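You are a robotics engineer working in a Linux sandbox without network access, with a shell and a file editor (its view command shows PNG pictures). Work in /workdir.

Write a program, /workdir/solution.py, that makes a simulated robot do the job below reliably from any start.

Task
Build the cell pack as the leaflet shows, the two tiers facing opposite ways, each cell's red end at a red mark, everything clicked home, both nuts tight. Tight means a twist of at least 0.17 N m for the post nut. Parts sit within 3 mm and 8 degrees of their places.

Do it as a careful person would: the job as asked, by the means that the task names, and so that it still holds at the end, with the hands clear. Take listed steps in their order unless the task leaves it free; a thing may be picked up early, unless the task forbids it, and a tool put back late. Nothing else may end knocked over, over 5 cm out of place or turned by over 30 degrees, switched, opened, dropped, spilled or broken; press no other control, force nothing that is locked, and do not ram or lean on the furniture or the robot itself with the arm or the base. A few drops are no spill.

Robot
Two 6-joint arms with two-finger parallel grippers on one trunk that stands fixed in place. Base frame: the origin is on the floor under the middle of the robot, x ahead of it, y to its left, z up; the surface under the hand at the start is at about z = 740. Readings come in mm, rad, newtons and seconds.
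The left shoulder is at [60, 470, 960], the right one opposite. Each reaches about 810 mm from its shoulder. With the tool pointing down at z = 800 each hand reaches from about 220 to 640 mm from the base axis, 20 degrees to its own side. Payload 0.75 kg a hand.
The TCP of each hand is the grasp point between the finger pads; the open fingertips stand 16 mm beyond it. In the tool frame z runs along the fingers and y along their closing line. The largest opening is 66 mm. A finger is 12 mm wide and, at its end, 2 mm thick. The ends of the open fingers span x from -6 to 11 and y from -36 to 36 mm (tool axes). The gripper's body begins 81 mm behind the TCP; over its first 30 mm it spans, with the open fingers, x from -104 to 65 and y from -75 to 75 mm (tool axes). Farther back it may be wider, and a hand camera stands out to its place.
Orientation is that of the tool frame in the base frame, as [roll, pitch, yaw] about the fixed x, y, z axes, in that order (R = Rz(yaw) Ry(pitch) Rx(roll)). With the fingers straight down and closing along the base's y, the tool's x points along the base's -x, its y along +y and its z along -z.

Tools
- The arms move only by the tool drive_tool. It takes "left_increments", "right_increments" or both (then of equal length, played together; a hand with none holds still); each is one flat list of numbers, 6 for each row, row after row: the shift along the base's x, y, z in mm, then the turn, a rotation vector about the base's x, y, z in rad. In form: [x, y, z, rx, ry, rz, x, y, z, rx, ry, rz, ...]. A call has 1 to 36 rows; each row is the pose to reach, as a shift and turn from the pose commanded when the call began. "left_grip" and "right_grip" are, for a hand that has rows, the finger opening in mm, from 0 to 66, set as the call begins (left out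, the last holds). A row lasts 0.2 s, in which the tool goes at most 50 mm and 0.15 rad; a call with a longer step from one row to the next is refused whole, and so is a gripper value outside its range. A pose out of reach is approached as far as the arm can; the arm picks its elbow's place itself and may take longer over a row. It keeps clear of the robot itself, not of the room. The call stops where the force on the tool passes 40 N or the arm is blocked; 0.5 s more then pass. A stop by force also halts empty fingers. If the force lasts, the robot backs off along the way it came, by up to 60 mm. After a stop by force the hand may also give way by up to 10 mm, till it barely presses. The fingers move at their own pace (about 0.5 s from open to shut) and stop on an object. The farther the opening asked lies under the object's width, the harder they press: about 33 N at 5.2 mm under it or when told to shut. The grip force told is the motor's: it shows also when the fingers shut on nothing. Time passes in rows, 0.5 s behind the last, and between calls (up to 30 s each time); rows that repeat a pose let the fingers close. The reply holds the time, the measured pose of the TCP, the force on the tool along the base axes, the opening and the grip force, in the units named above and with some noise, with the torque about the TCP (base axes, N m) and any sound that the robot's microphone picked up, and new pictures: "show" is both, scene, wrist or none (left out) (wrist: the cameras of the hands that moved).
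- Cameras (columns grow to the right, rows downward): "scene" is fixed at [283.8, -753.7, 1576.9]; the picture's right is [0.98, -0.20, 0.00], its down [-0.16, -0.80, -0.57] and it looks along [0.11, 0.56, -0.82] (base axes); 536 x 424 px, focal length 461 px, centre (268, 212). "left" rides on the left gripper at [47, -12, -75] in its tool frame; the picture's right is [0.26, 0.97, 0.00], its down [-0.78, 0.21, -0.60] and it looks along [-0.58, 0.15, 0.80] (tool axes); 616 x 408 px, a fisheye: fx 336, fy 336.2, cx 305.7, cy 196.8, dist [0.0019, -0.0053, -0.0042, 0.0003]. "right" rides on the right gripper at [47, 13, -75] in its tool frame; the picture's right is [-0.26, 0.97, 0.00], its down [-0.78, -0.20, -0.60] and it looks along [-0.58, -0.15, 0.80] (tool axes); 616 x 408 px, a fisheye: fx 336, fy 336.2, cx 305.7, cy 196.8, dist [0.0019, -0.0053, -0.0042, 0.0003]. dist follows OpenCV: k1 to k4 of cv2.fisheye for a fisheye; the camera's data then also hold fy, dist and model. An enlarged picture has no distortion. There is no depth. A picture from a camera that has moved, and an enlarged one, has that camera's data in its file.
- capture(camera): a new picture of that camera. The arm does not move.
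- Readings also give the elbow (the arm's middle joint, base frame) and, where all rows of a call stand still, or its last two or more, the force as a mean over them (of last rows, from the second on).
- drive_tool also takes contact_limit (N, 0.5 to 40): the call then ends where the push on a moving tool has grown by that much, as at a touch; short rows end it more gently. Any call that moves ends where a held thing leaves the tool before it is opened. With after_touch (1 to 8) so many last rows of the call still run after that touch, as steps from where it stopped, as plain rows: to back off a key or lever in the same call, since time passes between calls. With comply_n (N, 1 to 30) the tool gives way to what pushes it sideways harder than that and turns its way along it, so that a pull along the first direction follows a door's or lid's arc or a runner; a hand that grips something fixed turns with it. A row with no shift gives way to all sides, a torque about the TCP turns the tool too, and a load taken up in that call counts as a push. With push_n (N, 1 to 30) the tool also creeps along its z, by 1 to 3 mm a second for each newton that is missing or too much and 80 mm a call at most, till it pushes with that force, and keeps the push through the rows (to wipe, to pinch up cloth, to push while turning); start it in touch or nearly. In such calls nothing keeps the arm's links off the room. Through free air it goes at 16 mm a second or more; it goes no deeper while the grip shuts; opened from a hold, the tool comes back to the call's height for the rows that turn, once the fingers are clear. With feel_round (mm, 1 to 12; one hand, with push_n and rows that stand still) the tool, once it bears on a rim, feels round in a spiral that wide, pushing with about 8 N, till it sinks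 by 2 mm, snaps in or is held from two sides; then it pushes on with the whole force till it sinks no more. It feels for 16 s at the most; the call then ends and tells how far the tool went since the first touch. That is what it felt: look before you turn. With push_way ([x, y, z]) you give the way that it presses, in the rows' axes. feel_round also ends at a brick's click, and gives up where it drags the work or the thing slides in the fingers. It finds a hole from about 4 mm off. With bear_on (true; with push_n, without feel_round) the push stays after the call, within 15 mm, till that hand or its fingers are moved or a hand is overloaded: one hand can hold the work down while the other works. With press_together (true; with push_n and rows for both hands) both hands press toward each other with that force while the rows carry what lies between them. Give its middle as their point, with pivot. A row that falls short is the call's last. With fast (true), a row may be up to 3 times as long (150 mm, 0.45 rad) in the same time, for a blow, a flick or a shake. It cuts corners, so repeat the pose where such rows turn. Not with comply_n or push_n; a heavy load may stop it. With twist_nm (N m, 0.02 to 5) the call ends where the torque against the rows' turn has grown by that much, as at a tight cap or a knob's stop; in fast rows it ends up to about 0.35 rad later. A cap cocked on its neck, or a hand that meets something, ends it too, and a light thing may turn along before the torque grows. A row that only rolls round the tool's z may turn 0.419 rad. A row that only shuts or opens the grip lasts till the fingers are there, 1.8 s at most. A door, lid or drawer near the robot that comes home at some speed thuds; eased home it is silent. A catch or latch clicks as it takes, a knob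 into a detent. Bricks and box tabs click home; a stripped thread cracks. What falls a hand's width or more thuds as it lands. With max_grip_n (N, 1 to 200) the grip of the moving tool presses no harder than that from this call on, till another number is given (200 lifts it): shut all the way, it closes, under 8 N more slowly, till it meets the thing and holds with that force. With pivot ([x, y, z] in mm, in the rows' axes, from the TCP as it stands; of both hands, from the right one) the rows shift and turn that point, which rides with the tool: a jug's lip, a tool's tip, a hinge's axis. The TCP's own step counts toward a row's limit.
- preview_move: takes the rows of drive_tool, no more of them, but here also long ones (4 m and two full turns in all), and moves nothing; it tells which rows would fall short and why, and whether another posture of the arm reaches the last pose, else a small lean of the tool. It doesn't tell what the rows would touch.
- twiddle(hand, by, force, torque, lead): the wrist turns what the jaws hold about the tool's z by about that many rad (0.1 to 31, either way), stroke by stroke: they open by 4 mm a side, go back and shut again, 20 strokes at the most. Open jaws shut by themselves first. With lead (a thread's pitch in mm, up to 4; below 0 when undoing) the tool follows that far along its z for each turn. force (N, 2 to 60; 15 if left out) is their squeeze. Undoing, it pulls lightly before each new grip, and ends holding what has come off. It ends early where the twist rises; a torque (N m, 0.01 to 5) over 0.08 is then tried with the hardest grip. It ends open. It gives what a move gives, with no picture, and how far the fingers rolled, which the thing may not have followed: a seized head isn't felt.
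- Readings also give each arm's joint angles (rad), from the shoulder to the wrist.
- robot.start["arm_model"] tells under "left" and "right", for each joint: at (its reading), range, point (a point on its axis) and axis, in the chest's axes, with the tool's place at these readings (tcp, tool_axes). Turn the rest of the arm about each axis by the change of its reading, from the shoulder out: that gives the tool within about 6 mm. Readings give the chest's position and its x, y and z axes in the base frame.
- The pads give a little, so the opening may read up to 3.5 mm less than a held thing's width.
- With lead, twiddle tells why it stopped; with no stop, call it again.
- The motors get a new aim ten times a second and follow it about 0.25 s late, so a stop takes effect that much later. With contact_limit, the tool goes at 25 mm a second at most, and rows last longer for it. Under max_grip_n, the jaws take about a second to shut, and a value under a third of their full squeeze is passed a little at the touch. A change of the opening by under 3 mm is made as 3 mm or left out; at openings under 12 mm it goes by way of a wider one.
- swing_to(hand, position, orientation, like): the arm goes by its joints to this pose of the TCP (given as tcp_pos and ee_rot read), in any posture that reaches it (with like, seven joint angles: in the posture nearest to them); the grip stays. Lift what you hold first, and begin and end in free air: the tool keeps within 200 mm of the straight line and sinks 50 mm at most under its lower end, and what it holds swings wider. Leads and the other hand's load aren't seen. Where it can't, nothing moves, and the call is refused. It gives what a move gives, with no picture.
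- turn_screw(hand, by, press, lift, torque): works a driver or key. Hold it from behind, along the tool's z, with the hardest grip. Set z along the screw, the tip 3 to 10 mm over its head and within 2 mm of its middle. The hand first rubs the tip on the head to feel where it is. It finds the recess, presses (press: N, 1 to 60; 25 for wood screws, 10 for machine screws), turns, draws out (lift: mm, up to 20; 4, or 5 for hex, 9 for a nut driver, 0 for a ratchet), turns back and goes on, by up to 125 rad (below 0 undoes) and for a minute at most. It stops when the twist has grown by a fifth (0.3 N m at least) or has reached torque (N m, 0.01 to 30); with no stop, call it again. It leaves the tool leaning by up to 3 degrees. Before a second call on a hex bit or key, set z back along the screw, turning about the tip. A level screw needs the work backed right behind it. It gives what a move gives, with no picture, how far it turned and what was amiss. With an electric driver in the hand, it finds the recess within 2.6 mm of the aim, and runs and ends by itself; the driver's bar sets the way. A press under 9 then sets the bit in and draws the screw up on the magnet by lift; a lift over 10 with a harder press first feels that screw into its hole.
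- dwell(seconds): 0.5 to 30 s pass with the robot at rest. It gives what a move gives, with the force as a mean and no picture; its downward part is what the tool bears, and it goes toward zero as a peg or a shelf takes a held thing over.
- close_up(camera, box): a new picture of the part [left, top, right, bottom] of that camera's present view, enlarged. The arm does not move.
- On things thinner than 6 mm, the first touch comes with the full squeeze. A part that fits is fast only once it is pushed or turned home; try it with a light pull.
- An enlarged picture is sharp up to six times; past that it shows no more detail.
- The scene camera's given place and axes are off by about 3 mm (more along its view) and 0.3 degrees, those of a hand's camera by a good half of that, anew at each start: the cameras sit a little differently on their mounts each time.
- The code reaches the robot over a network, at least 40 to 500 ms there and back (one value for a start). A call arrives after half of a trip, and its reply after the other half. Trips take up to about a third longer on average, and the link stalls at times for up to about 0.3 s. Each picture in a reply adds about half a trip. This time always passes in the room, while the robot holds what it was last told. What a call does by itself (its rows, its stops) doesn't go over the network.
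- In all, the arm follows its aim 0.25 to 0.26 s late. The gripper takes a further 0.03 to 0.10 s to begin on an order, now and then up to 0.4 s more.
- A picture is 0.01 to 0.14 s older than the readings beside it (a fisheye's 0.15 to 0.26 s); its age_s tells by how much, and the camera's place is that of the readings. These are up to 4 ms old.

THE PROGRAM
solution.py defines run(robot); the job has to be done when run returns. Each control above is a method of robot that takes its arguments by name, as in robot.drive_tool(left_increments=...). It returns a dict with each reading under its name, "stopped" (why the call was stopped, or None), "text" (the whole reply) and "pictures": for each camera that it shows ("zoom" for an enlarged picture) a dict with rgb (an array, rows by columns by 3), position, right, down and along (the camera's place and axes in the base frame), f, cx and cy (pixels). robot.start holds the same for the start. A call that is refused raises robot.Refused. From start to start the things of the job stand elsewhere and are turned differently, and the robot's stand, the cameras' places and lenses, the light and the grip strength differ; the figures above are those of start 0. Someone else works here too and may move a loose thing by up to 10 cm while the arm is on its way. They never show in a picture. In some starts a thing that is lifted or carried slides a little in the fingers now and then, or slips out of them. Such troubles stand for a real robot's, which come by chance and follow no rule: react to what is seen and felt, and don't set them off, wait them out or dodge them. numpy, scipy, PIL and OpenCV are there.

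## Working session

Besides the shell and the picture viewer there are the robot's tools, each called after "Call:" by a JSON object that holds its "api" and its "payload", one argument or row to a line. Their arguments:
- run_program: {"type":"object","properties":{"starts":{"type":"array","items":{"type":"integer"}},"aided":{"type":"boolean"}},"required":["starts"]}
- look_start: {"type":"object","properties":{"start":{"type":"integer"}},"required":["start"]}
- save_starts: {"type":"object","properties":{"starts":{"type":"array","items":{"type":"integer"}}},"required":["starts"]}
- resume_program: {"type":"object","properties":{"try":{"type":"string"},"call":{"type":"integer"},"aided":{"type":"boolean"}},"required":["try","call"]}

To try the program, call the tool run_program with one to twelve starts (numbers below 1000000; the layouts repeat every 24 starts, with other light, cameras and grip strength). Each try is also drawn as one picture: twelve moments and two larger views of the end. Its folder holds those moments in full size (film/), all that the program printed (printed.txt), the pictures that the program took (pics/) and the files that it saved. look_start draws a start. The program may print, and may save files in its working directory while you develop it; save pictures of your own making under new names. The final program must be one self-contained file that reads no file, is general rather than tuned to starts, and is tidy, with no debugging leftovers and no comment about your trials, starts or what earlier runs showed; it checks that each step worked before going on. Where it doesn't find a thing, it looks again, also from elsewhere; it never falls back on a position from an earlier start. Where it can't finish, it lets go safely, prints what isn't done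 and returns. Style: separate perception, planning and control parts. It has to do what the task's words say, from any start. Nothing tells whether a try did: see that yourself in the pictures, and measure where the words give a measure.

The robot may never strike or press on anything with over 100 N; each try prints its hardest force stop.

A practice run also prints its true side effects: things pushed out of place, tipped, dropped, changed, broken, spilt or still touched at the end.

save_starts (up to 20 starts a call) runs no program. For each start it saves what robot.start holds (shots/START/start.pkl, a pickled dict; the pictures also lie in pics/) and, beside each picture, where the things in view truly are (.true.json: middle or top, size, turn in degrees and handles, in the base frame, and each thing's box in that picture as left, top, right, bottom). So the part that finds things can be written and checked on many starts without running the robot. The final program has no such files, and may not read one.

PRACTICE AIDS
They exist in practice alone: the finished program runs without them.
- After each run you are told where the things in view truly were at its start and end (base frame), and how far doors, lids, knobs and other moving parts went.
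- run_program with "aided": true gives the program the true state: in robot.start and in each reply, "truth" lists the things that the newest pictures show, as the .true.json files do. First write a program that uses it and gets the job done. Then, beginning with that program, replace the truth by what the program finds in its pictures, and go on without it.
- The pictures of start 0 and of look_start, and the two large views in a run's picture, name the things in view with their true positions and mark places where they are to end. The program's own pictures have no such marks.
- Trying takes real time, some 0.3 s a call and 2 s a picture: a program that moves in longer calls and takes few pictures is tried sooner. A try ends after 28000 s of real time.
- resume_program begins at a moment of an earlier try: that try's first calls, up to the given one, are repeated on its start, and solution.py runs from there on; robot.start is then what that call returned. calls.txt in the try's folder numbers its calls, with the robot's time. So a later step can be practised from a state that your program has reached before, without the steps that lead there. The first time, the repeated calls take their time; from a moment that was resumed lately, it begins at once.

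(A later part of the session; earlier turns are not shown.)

```bash
cd /workdir; cat src/i_*.py src/j_*.py; cat dev/hooks.py dev/x6.py dev/build.py dev/ed.py
```

```text
# =====================================================================================
# Skills
# =====================================================================================

class Failed(Exception):
    """A step did not work."""


class Worker:
    """Both hands, with what they can do to the things of the world. One hand works while the other is parked."""

    def __init__(self, robot):
        self.link, self.world = Link(robot), World()
        self.hands = {side: Hand(self.link, side) for side in ('left', 'right')}
        self.finder = Finder(self.world, [hand.arm for hand in self.hands.values()])
        self.parked = set()

    def nearer_hand(self, point):
        return self.hands['left' if point[1] > 0 else 'right']

    def park(self, hand):
        if hand not in self.parked:
            self.travel(hand, hand.arm.joints(pose((310, hand.arm.sign * 520, 990), leaning(-hand.arm.sign * 0.5))))
            self.parked.add(hand)

    def engage(self, hand):
        for other in self.hands.values():
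            if other is not hand:
                self.park(other)
        self.parked.discard(hand)

    def travel(self, hand, goal, grip=None):
        """Go to joint angles, over everything in the way."""
        gaps = sorted(float(round(gap)) for gap in (hand.gap, hand.gap if grip is None else grip))
        load = apply(hand.load, hand.held.kind.skin) if hand.held else None
        path = plan_transit(hand.arm, self.world.relief([hand.held]), hand.q, goal, gaps, load)
        if hand.arm.true_pose(path[1])[2, 3] > hand.tool[2, 3] + 12:
            hand.follow(paced(hand.arm, path[:2]))
            path = path[1:]
        hand.follow(paced(hand.arm, path, 0.7 if hand.held else 1.0), grip=grip)
        self.check_hold(hand)
        hand.anchor()

    def check_hold(self, hand):
        if hand.held:
            hand.held.place = hand.tool @ hand.load
            if abs(hand.gap - hand.hold_gap) > 3:
                raise Failed(f'the {hand.held.kind.name} slipped')

    def view(self, hand, target, wish, distance):
        """A picture of a point from about the wished side, or None if the hand can get none."""
        goal = plan_view(hand.arm, self.world.relief(), target, wish, distance)
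        if goal is None:
            return None
        self.engage(hand)
        self.travel(hand, goal, WIDEST)
        return hand.picture()

    def locate(self, hand, thing, reach):
        """Find a large part within a reach of where it is expected, looking from several sides if need be."""
        for yaw, along in ((0, 0), (-50, -0.5), (50, 0.5), (-90, 0), (0, 1), (0, -1)):
            target = thing.middle + EY * along * reach[1]
            picture = self.view(hand, target, leaning(hand.arm.sign * yaw * DEG), 300)
            if picture is not None and self.finder.sight(picture, thing, reach) is not None:
                return picture
        raise Failed(f'the {thing.kind.name} is not to be seen')

    def study(self, hand, thing, views):
        """Look at a large part from several sides (yaw, tilt, heading of the tilt, distance), to calibrate the arm."""
        for yaw, tilt, towards, distance in views:
            wish = leaning(hand.arm.sign * yaw * DEG, tilt * DEG, hand.arm.sign * towards * DEG)
            picture = self.view(hand, thing.middle + [0, hand.arm.sign * 20, 10], wish, distance)
            if picture is not None:
                self.finder.sight(picture, thing, (24, 24))

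    def calibrate(self):
        """Find the deck, the base, the holder and the mat, and learn from them how the arms err."""
        left, right, world = self.hands['left'], self.hands['right'], self.world
        round_side_part = ((0, 0, 0, 210), (70, 20, 90, 170), (-70, 25, -90, 170), (0, 35, 0, 200))
        round_base = ((-50, 30, -60, 190), (30, 20, -60, 200), (-100, 25, -90, 170))
        deck = world.add(DECK, flat(550, -320, MAT_Z + RISER, 0))
        self.finder.sight_fingers(self.locate(right, deck, (110, 200)))
        self.study(right, deck, round_side_part)
        base = world.add(BASE, shift(y=ROW_PITCH, z=-RISER) @ deck.place)
        self.locate(right, base, (110, 110))
        self.study(right, base, round_base)
        holder = world.add(HOLDER, base.place @ flat(0, ROW_PITCH, 0, np.pi))
        self.finder.sight_fingers(self.locate(left, holder, (130, 130)))
        self.study(left, holder, round_side_part)
        self.study(left, base, round_base)
        world.add(MAT, base.place)

    def survey(self, round_number):
        """Look over the whole strip in front of the large parts, from other sides in each round, and note the loose parts."""
        mat, pictures = self.world.the(MAT), []
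        spots = [(-150, y, 0) for y in range(490, -491, -140)] if round_number % 2 == 0 else \
            [(-130 - 50 * (k % 2), y, 0) for k, y in enumerate(range(-420, 421, 120))]
        for k, spot in enumerate(spots):
            target = apply(mat.place, spot)
            hand = self.nearer_hand(target)
            sign = hand.arm.sign
            wishes = (leaning(-sign * 120 * DEG, 10 * DEG, sign * 60 * DEG), leaning(0, 15 * DEG, np.pi), leaning(sign * 60 * DEG, 15 * DEG, -sign * 120 * DEG))
            picture = self.view(hand, target, wishes[(k % 2 + round_number) % 3], 240)
            if picture is not None:
                self.finder.scan(picture)
                pictures.append(picture)
        return pictures

    def close_looks(self, thing, headings):
        """Yield an enlarged picture of a small part from each heading from which it is clearly made out, and update its pose."""
        hand = self.nearer_hand(thing.middle)
        for towards in headings:
            if self.view(hand, thing.middle, leaning(towards, 14 * DEG, towards), 140) is not None:
                picture = hand.close_up(thing.middle, thing.kind.shape[0].radius + 18)
                fit = self.finder.measure(picture, thing)
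                if fit.share > thing.kind.convincing:
                    thing.place = fit.place
                    yield picture

    def inspect_cover(self, cover):
        """Look at the cover from several sides to tell which is the open one. Returns whether it is there."""
        across, votes = heading(cover.place[:, 0 if abs(cover.place[2, 2]) > 0.7 else 2]), []
        for picture in self.close_looks(cover, across + np.array([0, 180, 35, -145, -35, 145]) * DEG):
            votes.append(self.finder.open_side(picture, cover))
            if len(votes) > 1 and abs(sum(votes)) > 0.1:
                break
        if sum(votes) < 0:
            cover.place = cover.place @ pose(EZ * COVER_SIZE[2], rot(UPSIDE_DOWN))
        return bool(votes)

    def find_cover(self, pictures):
        found = self.finder.search_cover(pictures, apply(self.world.the(MAT).place, (-150, 0, 0)), (120, 500))
        for place in [place for _, place in found if abs(self.finder.ground(place[:3, 3]) - apply(place, COVER.skin)[:, 2].min()) < 5][:3]:
            if self.inspect_cover(self.world.add(COVER, place)):
                return
            self.world.things.pop()

    def examine(self, hand, thing):
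        """Measure a loose part, and its neighbours, from close above."""
        picture = hand.picture()
        self.finder.scan(picture)
        if thing not in self.world.things:
            raise Failed(f'the {thing.kind.name} is not where it was')
        if thing.kind in (BASE, HOLDER, DECK):
            fit = self.finder.fit_level(picture, thing) or self.finder.fit_level(picture, thing, (40, 40))
        else:
            fit = self.finder.measure(hand.close_up(thing.middle, thing.kind.shape[0].radius + 14), thing)
        if fit is None or fit.share < 0.45:
            raise Failed(f'the {thing.kind.name} does not show clearly')
        thing.place, thing.landmark = fit.place, None

    def approach(self, thing, plan):
        """Bring a hand over a part and measure it. Returns the tool's pose for the grip, or None if the plan no longer holds."""
        hand = self.hands[plan.arm.side]
        self.engage(hand)
        self.travel(hand, hand.arm.joints(raised(thing.place @ plan.pick_twin @ plan.grasp, HOVER)), WIDEST)
        self.examine(hand, thing)
        relief, only = self.world.relief([thing]), np.arange(len(grasps_of(thing.kind)[0])) == plan.number
        stance = Stances(hand.arm, relief, thing.kind, thing.place, Stances.PICKING, give=2.0, rise=15, wanted=only)
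        if not np.isfinite(stance.costs[plan.number]):
            return None
        plan.pick_twin, plan.opening = stance.twins[plan.number], stance.openings[plan.number]
        tool = raised(thing.place @ plan.pick_twin @ plan.grasp, stance.lifts[plan.number])
        step = between(hand.tool, raised(tool, HOVER))
        return tool if np.linalg.norm(step[:3]) < 20 and np.linalg.norm(step[3:]) < 0.4 else None

    def grasp(self, hand, thing, plan, tool):
        """Come down on a part and shut the fingers on it."""
        tips = TIP + np.outer([-0.5, 0.5], EY * plan.opening)
        hand.follow(hand.arm.joints(np.array([raised(tool, height) for height in (HOVER - 4, HOVER - 8, 22, 16, 10, 5, 2, 0.5, 0)])), grip=plan.opening)
        hand.settle(tool, tips, 1.5)
        nominal = inv(plan.grasp)
        hand.load = nudge(nominal, between(nominal, inv(hand.tool) @ thing.place @ plan.pick_twin) * [1, 0, 1, 0, 1, 0])
        hand.grip(0, max_grip_n=thing.kind.squeeze)
        if not -5 < hand.gap - plan.width < 2.5:
            hand.grip(plan.opening)
            hand.line(raised(tool, HOVER), 15)
            raise Failed(f'the fingers did not get hold of the {thing.kind.name}')
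        hand.held, hand.hold_gap, thing.held = thing, hand.gap, True

    def release(self, hand, opening, twin):
        self.check_hold(hand)
        hand.held.place, hand.held.held, hand.held = hand.held.place @ inv(twin), False, None
        hand.grip(opening)

    def lift(self, hand, height):
        hand.line(raised(hand.tool, height), 10)
        self.check_hold(hand)
        hand.anchor()

    def measure_load(self, hand):
        """Measure how the held part sits in the fingers."""
        thing, picture = hand.held, hand.picture()
        self.check_hold(hand)
        if thing.kind not in (HOLDER, DECK):
            picture = hand.close_up(thing.middle, thing.kind.shape[0].radius + 14)
        fit = self.finder.fit_held(picture, thing)
        if fit.share > 0.45:
            thing.place, hand.load = fit.place, inv(picture.tool) @ fit.place
        return picture

    def set_down(self, hand, plan):
        """Put the held part down on the free place of its plan."""
        self.travel(hand, hand.arm.joints(raised(plan.goal @ plan.put_twin @ inv(hand.load), HOVER)))
        self.measure_load(hand)
        tool = plan.goal @ plan.put_twin @ inv(hand.load)
        hand.line(raised(tool, 5))
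        hand.sink(hand.miss(tool, [TIP])[1] + 6, [TIP])
        hand.command([hand.balance(hand.q)])
        self.release(hand, plan.width + 12, plan.put_twin)
        self.lift(hand, HOVER)

    def slide(self, hand, goal):
        """Drag the held base over the mat, aiming the farther ahead the more it lags."""
        tool, lead = goal @ inv(hand.load), np.zeros(6)
        for _ in range(5):
            hand.line(nudge(raised(tool, 3), lead), 7, rest=1)
            self.check_hold(hand)
            lag = between(hand.tool, tool) * [1, 1, 0, 0, 0, 1]
            if np.linalg.norm(lag[:2]) < 3:
                break
            lead = np.clip(lead + 0.9 * lag, -35, 35)
        hand.command(np.linspace(hand.aim, hand.balance(hand.q), 3)[1:])
        self.release(hand, 22, np.eye(4))
        self.lift(hand, HOVER + 10)
        self.find_pack(hand)

    def find_pack(self, hand, picture=None):
        picture = picture or hand.picture()
        if not any(self.finder.track_pack(picture, reach) for reach in (4, 9, 16)):
            raise Failed('the pack does not show clearly')

    def seated(self, hand, seat, plan, height=0.0):
        """The tool's pose at which the held part is a height above its seat."""
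        return raised(self.world.the(BASE).place @ seat.home @ plan.put_twin @ inv(hand.load), height)

    def rehearse(self, seat, plan):
        """Measure the pack from where the hand will hold a part that is large enough to hide it."""
        hand = self.hands[plan.arm.side]
        self.engage(hand)
        self.travel(hand, hand.arm.joints(raised(plan.goal @ plan.put_twin @ plan.grasp, seat.entry + 15)), WIDEST)
        self.find_pack(hand)

    def gauge(self, hand, seat, plan):
        """Measure the held part and, unless it hides that, the pack. Returns the part's guides in the tool's frame."""
        self.measure_load(hand)
        if seat.kind not in (HOLDER, DECK):
            self.find_pack(hand)
        return apply(hand.load @ inv(plan.put_twin), seat.guides)

    def enter(self, hand, seat, plan):
        """Line the held part up with its seat and lower it a little way in."""
        self.travel(hand, hand.arm.joints(self.seated(hand, seat, plan, seat.entry + 20)))
        guides = self.gauge(hand, seat, plan)
        hand.line(self.seated(hand, seat, plan, seat.entry + 7), 5)
        hand.settle(self.seated(hand, seat, plan, seat.entry + 6), guides, 2.5)
        if seat.kind is not CELL:
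            guides = self.gauge(hand, seat, plan)
        mouth = self.seated(hand, seat, plan, seat.entry)
        hand.align(mouth, guides, 1.2 if seat.kind is CELL else 0.35)
        hand.sink(hand.miss(mouth, guides)[1] + 5, guides)
        return guides

    def leave_in(self, hand, seat, plan):
        thing = hand.held
        self.release(hand, plan.width + (3.5 if seat.kind is CELL else 10), plan.put_twin)
        self.lift(hand, 22)
        thing.seat, thing.place = seat, self.world.the(BASE).place @ seat.home

    def push_home(self, hand, top, forces):
        """Press on a point (a pose in the pack's frame) with the fingertips, harder and harder till there is a click."""
        top = self.world.the(BASE).place @ top
        tool = plan_push(hand.arm, self.world.relief(), top, 8.0, hand.tool)
        if tool is None:
            raise Failed('the fingertips cannot get at the part')
        if np.linalg.norm(between(hand.tool, tool)[3:]) > 0.3:
            self.travel(hand, hand.arm.joints(raised(tool, 20)), 8.0)
        point = apply(inv(tool), top[:3, 3])
        hand.line(raised(tool, 6), 4, grip=8.0)
        hand.align(tool, [point], 1.5)
        hand.sink(hand.miss(tool, [point])[1] + 2, [point])
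        heard = any('heard' in hand.press(point, force)[0] for force in forces)
        depth = hand.miss(tool, [point])[1]
        self.lift(hand, 25)
        return heard, depth


# =====================================================================================
# The job
# =====================================================================================

class Job:
    """Builds the pack step by step, in the leaflet's order."""

    def __init__(self, robot):
        self.worker = Worker(robot)
        self.world, self.arms = self.worker.world, [hand.arm for hand in self.worker.hands.values()]

    def take(self, choose):
        """Get hold of the part and by the plan that `choose` gives, choosing anew if a close look spoils the plan."""
        for _ in range(4):
            thing, plan = choose()
            if plan is None:
                raise Failed('no hand can get at the part')
            if plan.seat in (HOLDER_SEAT, DECK_SEAT):
                self.worker.rehearse(plan.seat, plan)
            tool = self.worker.approach(thing, plan)
            if tool is not None:
                hand = self.worker.hands[plan.arm.side]
                self.worker.grasp(hand, thing, plan, tool)
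                return hand, plan
        raise Failed(f'the {thing.kind.name} keeps lying otherwise than planned')

    def move_aside(self, thing, reserved):
        def choose():
            picks = pick_stances(self.arms, self.world.relief([thing]), thing)
            return thing, plan_removal(picks, self.world.relief([thing], reserved), thing)

        hand, plan = self.take(choose)
        self.worker.lift(hand, 20)
        self.worker.set_down(hand, plan)

    def look_around(self):
        self.worker.calibrate()
        pictures = self.worker.survey(0)
        if not self.world.complete():
            pictures += self.worker.survey(1)
        self.worker.find_cover(pictures)
        self.world.unseen = []

    def draw_base_near(self):
        """Slide the base to where the hands can work on it from above."""
        base = self.world.the(BASE)
        for _ in range(8):
            goal, in_way = plan_workplace(self.arms, self.world)
            if goal is None:
                raise Failed('there is no room to work on the base')
            if not in_way:
                break
            self.move_aside(min(in_way, key=lambda thing: thing.kind is HOLDER), [([swept_by_base(base.place, goal, 20)], np.eye(4))])

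        def choose():
            relief = self.world.relief([base])
            return base, cheapest(Transfer(pick, Stances(pick.arm, relief, BASE, goal, Stances.PUTTING, 1.0))
                                  for pick in pick_stances(self.arms, relief, base))

        hand, plan = self.take(choose)
        self.worker.slide(hand, goal)

    def choose_part(self, seat):
        """A loose part for a seat, and its transfer: into the seat if one can be had, or else to a stopover."""
        if not self.world.loose(seat.kind):
            self.worker.survey(1)
        pack, options = self.world.the(BASE).place, []
        puts = seat_stances(self.arms, self.world.relief(), seat, pack)
        for thing in sorted(self.world.loose(seat.kind), key=lambda thing: -thing.middle[1] * np.sign(seat.home[1, 3])):
            picks = pick_stances(self.arms, self.world.relief([thing]), thing)
            options.append((thing, picks, cheapest(Transfer(pick, put) for pick, put in zip(picks, puts))))
            if options[-1][2] and options[-1][2].cost < GOOD_ENOUGH:
                break
        best = cheapest(plan for _, _, plan in options)
        if best:
            best.seat = seat
            return next(thing for thing, _, plan in options if plan is best), best
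        for thing, picks, _ in options:
            plan = plan_stopover(picks, puts, self.world.relief([thing]), seat.kind)
            if plan:
                return thing, plan
        return None, None

    def fetch(self, seat):
        """Take up a part so that it can go into its seat. Returns the hand and its plan."""
        for _ in range(3):
            hand, plan = self.take(lambda: self.choose_part(seat))
            self.worker.lift(hand, 20)
            if plan.seat:
                return hand, plan
            self.worker.set_down(hand, plan)
        raise Failed(f'the {seat.name} cannot be brought to its place')
import pickle,time,traceback,sys
np.set_printoptions(precision=2,suppress=True,linewidth=200)
OUT=open('log.txt','w',buffering=1);PICS=[];DEV={'calls':0,'t':0}
def log(*a): print('%5.0f c%d'%(DEV['t'],DEV['calls']),*[('%.2f'%x if isinstance(x,(float,np.floating)) else x) for x in a],file=OUT)
def hook(owner,name):
    def deco(f):
        old=getattr(owner,name);setattr(owner,name,lambda *a,**k:f(old,*a,**k))
    return deco
def six(a,b): return between(a,b)*[1,1,1,57.3,57.3,57.3]
@hook(Link,'call')
def _(old,self,tool,**k):
    self.reply['stopped']=None;r=old(self,tool,**k);DEV['calls']+=1;DEV['t']=r['t']
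    if r['stopped']: log('STOPPED',tool,r['stopped'][:110])
    return r
@hook(Hand,'picture')
def _(old,self):
    c=DEV['calls'];p=keep(old,self)
    if DEV['calls']>c+1: log('  unsteady',DEV['calls']-c)
    return p
@hook(Hand,'close_up')
def _(old,*a): return keep(old,*a)
def keep(old,self,*a,**k):
    p=old(self,*a,**k);p.number=DEV['calls']
    d={k:v for k,v in p.__dict__.items() if k not in('screens','_channels','arm','rgb')};d.update(png=cv2.imencode('.png',p.rgb)[1],side=self.side,errors=self.arm.errors.copy(),given=self.arm.given_mount.copy())
    if 'W' in DEV: d['world']=[(t.kind.name,t.place.copy(),t.seat and t.seat.name) for t in DEV['W'].world.things]
    PICS.append(d);return p
@hook(Finder,'sight')
def _(old,self,picture,thing,*a,**k):
    b=thing.place;r=old(self,picture,thing,*a,**k);f=DEV.get('fit')
    log('sight',picture.arm.side[0],thing.kind.name,'FAIL' if r is None else '%.2f %d innov %s'%(f.share,f.count,six(b,f.place)));return r
@hook(Finder,'fit_level')
def _(old,*a,**k): DEV['fit']=old(*a,**k);return DEV['fit']
def dump(w):
    pickle.dump(dict(pics=PICS,arms={s:(h.arm.errors,h.arm.given_mount) for s,h in w.hands.items()},world=[(t.kind.name,t.place,t.seat and t.seat.name) for t in w.world.things]),open('dev.pkl','wb'))

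import base64,zlib
KINDS={k.name:k for k in (MAT,BASE,HOLDER,DECK,CELL,NUT,YELLOW_FUSE,GREEN_FUSE,PLUG,COVER)}
SEATS={s.name:s for s in LOWER_CELLS+UPPER_CELLS+NUT_SEATS+FUSE_SEATS+[HOLDER_SEAT,DECK_SEAT,COVER_SEAT,PLUG_SEAT]}
def desc(t): return '%s(%.0f %.0f %.0f y%.0f e%.0f)'%(t.kind.name[:4],*t.middle,heading(t.place[:,0 if t.kind in(CELL,NUT,BASE,HOLDER,DECK,MAT) else 1])/DEG,t.evidence)
CKS={}
def checkpoint(job,name):
    w=job.worker;T=w.world.things
    d=dict(calls=DEV['calls'],reply={k:np.array(v).tolist() for k,v in w.link.reply.items() if k not in('pictures','truth','arm_model','text')},parked=[h.side for h in w.parked],
      things=[(t.kind.name,{**t.__dict__,'kind':None,'seat':t.seat and t.seat.name,'landmark':None}) for t in T],
      hands={s:dict({k:v for k,v in h.__dict__.items() if k not in('link','arm','lens','held')},held=h.held and T.index(h.held),arm=(h.arm.given_mount,h.arm.errors),lens={**h.lens.__dict__,'rgb':None}) for s,h in w.hands.items()})
    CKS[name]=d;pickle.dump(CKS,open('ck.pkl','wb'));log('== checkpoint',name)
def restore(robot):
    d=pickle.loads(base64.b64decode(RESUME));w=Worker.__new__(Worker);w.link=Link(robot);w.link.reply={**d['reply'],**w.link.reply};w.world=World();w.world.unseen=[];w.hands={}
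    for n,t in d['things']: x=w.world.add(KINDS[n],None);x.__dict__.update(t,kind=KINDS[n],seat=t['seat'] and SEATS[t['seat']])
    for s,v in d['hands'].items():
        h=w.hands[s]=Hand.__new__(Hand);h.__dict__.update(v,link=w.link,arm=Arm(s,v['arm'][0]),lens=Picture.__new__(Picture),held=v['held'] and w.world.things[v['held']]);h.arm.errors=v['arm'][1];h.lens.__dict__.update(v['lens'])
    w.finder=Finder(w.world,[h.arm for h in w.hands.values()]);w.parked={w.hands[s] for s in d['parked']};DEV['calls']=d['calls']
    j=Job.__new__(Job);j.worker,j.world,j.arms=w,w.world,[h.arm for h in w.hands.values()];return j
def tilt(t): return np.arccos(np.clip(-t[2,2],-1,1))/DEG
@hook(Link,'call')
def _(old,self,tool,**k):
    r=old(self,tool,**k);x=[l for l in r.get('text','').split('\n') if l and not l.startswith(('t:','left','right','chest','stops so','stopped in'))]
    if x and tool!='close_up' and 'show' not in k: log('  text',x)
    return r
@hook(Worker,'approach')
def _(old,self,thing,plan):
    b=thing.place;log('approach',plan.arm.side[0],desc(thing),'cost',plan.cost,'tilts %.0f %.0f'%(tilt(b@plan.pick_twin@plan.grasp),tilt(plan.goal@plan.put_twin@plan.grasp)),'w',plan.width,plan.opening,'to',plan.seat.name if plan.seat else plan.goal[:3,3])
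    r=old(self,thing,plan);log('  seen',six(b,thing.place),'ok' if r is not None else 'REPLAN');return r
@hook(Worker,'grasp')
def _(old,self,hand,thing,plan,tool):
    try: old(self,hand,thing,plan,tool)
    finally: log('  grasp miss',six(tool,hand.tool),'gap',hand.gap,hand.read('grip_force'))
@hook(Finder,'fit_held')
def _(old,self,p,thing,*a):
    f=old(self,p,thing,*a);R=np.kron(np.eye(2),p.tool[:3,:3].T);log('  held',f.share,f.count,R@six(thing.place,f.place));return f
@hook(Finder,'track_pack')
def _(old,self,p,*a):
    b=self.world.the(BASE).place;r=old(self,p,*a);n=self.world.the(BASE).place;log('  pack',r,six(b,n),n[:3,3]);return r
@hook(Hand,'align')
def _(old,self,goal,pts,*a):
    c=DEV['calls'];b=self.miss(self.on_arc(goal,pts),pts)[0];r=old(self,goal,pts,*a);log('  align %.2f -> %.2f in %d, above %.1f'%(b,r,DEV['calls']-c,self.miss(goal,pts)[1]));return r
@hook(Hand,'sink')
def _(old,self,depth,pts):
    b=self.tool;r=old(self,depth,pts);log('  sink',depth,apply(self.tool,pts).mean(0)-apply(b,pts).mean(0),'F',self.read('force'));return r
@hook(Hand,'press')
def _(old,self,pt,force,*a):
    b=self.tool;r=old(self,pt,force,*a);log('  press',force,apply(r[1],pt)-apply(b,pt),'after',apply(self.tool,pt)-apply(b,pt));return r
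@hook(Worker,'release')
def _(old,self,hand,*a):
    t=hand.held;old(self,hand,*a);log('  released',desc(t),'in pack',six(np.eye(4),inv(self.world.the(BASE).place)@t.place),'gap',hand.gap)
def truth(w,*names):
    T=w.link.reply.get('truth',[]);b=[t for t in T if t['name']=='pack base']
    return ['%s %s y%s t%s z%s'%(t['name'][-6:],t['centre'][:2],t['yaw'],t['tilt'],t['foot_top_z']) for t in T if 'cell' not in t['name'][-6:] and (not b or np.linalg.norm(np.subtract(t['centre'],b[0]['centre']))<115)]
@hook(Finder,'open_side')
def _(old,*a): r=old(*a);log('  open side',r);return r
@hook(Finder,'measure')
def _(old,self,p,t): f=old(self,p,t);log('  measure',t.kind.name,f.share,f.count,six(t.place,f.place));return f
def step(j,seat):
    w=j.worker;hand,plan=j.fetch(seat);guides=w.enter(hand,seat,plan);above=lambda:hand.miss(w.seated(hand,seat,plan),guides)
    log('  entered',*above(),'entry',seat.entry)
    if seat.kind is not CELL: hand.picture();log('truth',truth(w))
    if seat.kind is CELL:
        hand.line(w.seated(hand,seat,plan,10.5),4);w.leave_in(hand,seat,plan)
        log('  pushed',*w.push_home(hand,shift(z=8.2+10)@seat.home,(14,19,23)))
    elif seat.kind is NUT:
        hand.picture();hand.close_up(hand.held.middle,30)
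        for k in range(4):
            r=w.link.call('twiddle',hand=hand.side,by=25.0,lead=1.0,torque=0.25);log('  twiddled',*above(),hand.gap)
            if 'twist' in r['text'] and k: break
        log('truth',truth(w));hand.aim,hand.aim_known=hand.balance(hand.q),False;hand.hold_gap=hand.gap;w.leave_in(hand,seat,plan)
    else:
        hand.line(w.seated(hand,seat,plan),3,rest=1);log('  lowered',*above())
        for f in (8,14,20):
            h=hand.press(guides.mean(0),f)[0];log('  pressed',*above())
            if 'heard' in h: break
        w.leave_in(hand,seat,plan)
    if seat.kind is not CELL: w.find_pack(hand);log('truth',truth(w))
def run(robot):
    j=restore(robot) if RESUME else Job(robot);w=DEV['W']=j.worker
    full=False
    steps=[('looked',j.look_around),('near',j.draw_base_near)]+[(s.name,lambda s=s:step(j,s)) for s in (LOWER_CELLS if full else [])+[HOLDER_SEAT]+(UPPER_CELLS if full else [])+[DECK_SEAT]+NUT_SEATS+FUSE_SEATS+[COVER_SEAT,PLUG_SEAT]]
    if RESUME: steps=steps[[n for n,f in steps].index(RESUME_AT)+1:]
    try:
        for n,f in steps:
            f();checkpoint(j,n)
            if n=='looked': log(*[desc(t) for t in w.world.things])
    except Failed as e: print('failed',e)
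    finally: dump(w)
import pickle
FULL=352.9
import sys,glob,pickle,base64
parts=[open(f).read() for f in sorted(glob.glob('/workdir/src/*.py'))]
ck=[a for a in sys.argv[1:] if '@' in a]
parts+=['\n\n'+open(f).read() for f in sys.argv[1:] if f not in ck]
if len(sys.argv)>1: parts.append('\nRESUME=RESUME_AT=None\n')
if ck:
    run,name=ck[0].split('@');run=glob.glob(f'/workdir/runs/{run}*')[0];d=pickle.load(open(run+'/ck.pkl','rb'))[name]
    parts.append('RESUME=%r;RESUME_AT=%r\n'%(base64.b64encode(pickle.dumps(d)),name));print('resume',run.split('/')[-1],'call',d['calls'])
open('/workdir/solution.py','w').write(''.join(parts))
def sub(f,a,b,n=1):
    f=f if '/' in f else [g for g in __import__('glob').glob('/workdir/src/*.py') if g.split('/')[-1].startswith(f)][0]
    s=open(f).read();assert a in s,(f,a);open(f,'w').write(s.replace(a,b,n))
def cut(f,a,b,new):
    "replace from the text a up to (not including) the text b; b None = end"
    f=f if '/' in f else [g for g in __import__('glob').glob('/workdir/src/*.py') if g.split('/')[-1].startswith(f)][0]
    s=open(f).read();i=s.index(a);j=len(s) if b is None else s.index(b,i+1);open(f,'w').write(s[:i]+new+s[j:])
```

```bash
cd /workdir; ls runs | tail -12; cut -c1-190 runs/023*/log.txt | grep -v 'sight\|seen\|unsteady' | tail -60; tail -5 runs/023*/calls.txt | cut -c1-300
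```

```text
019_start2
019_start5
019_start9
020_start0
020_start13
020_start5
020_start9
021_start0
022_start0
022_start24
022_start5
023_start9
  371 c148   pack True [ 0.18  0.89  1.89  0.55 -0.19  0.21] [492.9    8.88 750.91]
  371 c148 approach l uppe(533 265 751 y150 e0) cost 0.14 tilts 15 15 w 11.00 23.00 to upper holder
  382 c153   grasp miss [-0.39 -0.37 -0.62 -0.11  0.3   0.07] gap 10.30 32.70
  390 c157   held 0.87 467 [-0.02 -0.08 -0.23  0.04 -0.09  0.06]
  393 c159   held 0.87 464 [-0.04 -0.01  0.01 -0.03 -0.02 -0.02]
  404 c167   align 2.65 -> 0.64 in 8, above 1.8
  406 c168   sink 6.82 [-1.46  1.49 -8.22] F [-12.5, 11.5, 0.0]
  406 c168   entered 1.43 31.00 entry 37.40
  407 c169 truth ['k base [488.0, 8.0] y-88.0 t0 z[750.0, 814.0]', 'holder [490.0, 9.0] y92.0 t0 z[810.0, 833.0]', 'st nut [409.0, -63.0] y-30.0 t0 z[750.0, 767.0]']
  410 c170   lowered 0.99 0.63
  414 c172   press 8 [-1.22  0.78 -0.03] after [-1.44  0.78 -0.12]
  414 c172   pressed 1.58 0.51
  418 c174   press 14 [-0.57  0.34  0.33] after [-0.47  0.2   0.25]
  418 c174   pressed 2.07 0.76
  420 c175 STOPPED drive_tool stopped in row 7 (left hand): the force on the tool passed its limit at 40 N (the readings are from after the 
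  422 c176   press 20 [-0.16  0.17 -0.16] after [-0.07  0.19 -0.15]
  422 c176   pressed 2.20 0.61
  423 c177   released uppe(491 10 780 y-178 e0) in pack [  -1.35    1.55   27.21   -0.13   -0.5  -179.89] gap 21.20
  427 c180   pack True [-1.17  1.74  0.27  0.09  0.07 -0.01] [491.73  10.62 751.17]
  427 c180 truth ['k base [487.0, 8.0] y-88.0 t0 z[750.0, 814.0]', 'holder [489.0, 9.0] y92.0 t0 z[780.0, 803.0]', 'st nut [409.0, -63.0] y-30.0 t0 z[750.0, 767.0]']
  427 c180 == checkpoint upper holder
  442 c185   pack True [-0.73 -0.13 -1.49 -0.54  0.09 -0.21] [491.    10.49 749.69]
  442 c185 approach r fuse(538 -311 760 y1 e0) cost 1.09 tilts 23 23 w 16.00 28.00 to fuse deck
  451 c189   grasp miss [-0.61  0.66 -1.34  0.21 -0.08  0.17] gap 15.30 32.80
  458 c192   held 0.87 448 [ 0.25 -0.1  -0.18  0.16  0.11  0.11]
  465 c198   held 0.87 449 [ 0.02  0.01 -0.02 -0.05  0.02  0.01]
  476 c206   align 1.35 -> 0.84 in 8, above -8.4
  476 c206   sink -3.39 [0. 0. 0.] F [21.1, 18.1, 2.3]
  476 c206   entered 1.72 6.41 entry 14.80
  477 c207 truth ['k base [487.0, 8.0] y-88.0 t0 z[750.0, 814.0]', 'holder [489.0, 9.0] y92.0 t0 z[780.0, 803.0]', 'e deck [488.0, 8.0] y-89.0 t3 z[803.0, 834.0]', 'st nut [409.0, -63.0] y-3
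  479 c208   lowered 0.77 2.70
  483 c210   press 8 [-0.56 -0.73 -2.65] after [-0.27 -0.95 -2.73]
  483 c210   pressed 0.85 -0.03
  487 c212   press 14 [-0.31 -0.22  0.42] after [-0.01 -0.76  0.31]
  487 c212   pressed 1.50 0.28
  489 c213 STOPPED drive_tool stopped in row 7 (right hand): the force on the tool passed its limit at 40 N (the readings are from after the
  491 c214   press 20 [ 0.14 -0.99  0.68] after [ 0.15 -0.98  0.77]
  491 c214   pressed 2.48 1.05
  492 c215   released fuse(491 8 802 y2 e0) in pack [ 0.22 -2.44 50.24 -0.25 -0.49  0.17] gap 26.20
  496 c218   pack True [ 0.42 -2.43  0.07 -0.01 -0.04  0.01] [491.42   8.06 749.76]
  496 c218 truth ['k base [487.0, 8.0] y-88.0 t0 z[750.0, 814.0]', 'holder [489.0, 9.0] y92.0 t0 z[780.0, 803.0]', 'e deck [489.0, 7.0] y-88.0 t0 z[803.0, 822.0]', 'st nut [409.0, -63.0] y-3
  496 c218 == checkpoint fuse deck
  496 c218 approach r nut(413 -62 762 y-0 e37) cost 0.27 tilts 12 15 w 22.50 34.50 to [294.  96. 740.]
  502 c221   measure nut 0.82 196 [ 1.56  0.52 -1.19  0.86 -2.02 -1.59]
  510 c225   grasp miss [ 0.06  1.07  0.56  0.13 -0.1   0.09] gap 21.80 33.10
  516 c229   held 0.88 177 [ 0.39  0.14  0.89  0.22  0.07 -0.33]
  520 c231   sink 9.46 [-0.79 -1.87 -7.9 ] F [-0.7, 0.3, 6.8]
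  523 c233   released nut(293 94 749 y0 e30) in pack [-195.72   91.51  -13.05   -0.47    0.23   -1.57] gap 34.90
  525 c234 approach l nut(293 94 749 y0 e30) cost 0.00 tilts 1 0 w 22.50 34.50 to left nut
  536 c238   measure nut 0.56 145 [ 1.72  0.66  3.88  0.52 -1.34  7.87]
  536 c238 approach l nut(295 94 753 y8 e30) cost 0.00 tilts 1 0 w 22.50 34.50 to left nut
  549 c242   measure nut 0.81 200 [-0.15  0.69 -0.61  0.64  0.92 -0.28]
  549 c242 approach l nut(295 95 752 y8 e30) cost 0.00 tilts 0 0 w 22.50 34.50 to left nut
  555 c245   measure nut 0.56 151 [ 0.1   0.05  0.7   0.15  0.12 -5.5 ]
  555 c245 approach l nut(294 95 753 y2 e29) cost 0.00 tilts 1 0 w 22.50 34.50 to left nut
  562 c248   measure nut 0.76 201 [ 0.29  0.34 -0.83 -0.23 -0.39 -0.62]
244 555.0 s drive_tool
245 555.7 s close_up
246 561.4 s drive_tool
247 562.5 s drive_tool
248 563.3 s close_up
```

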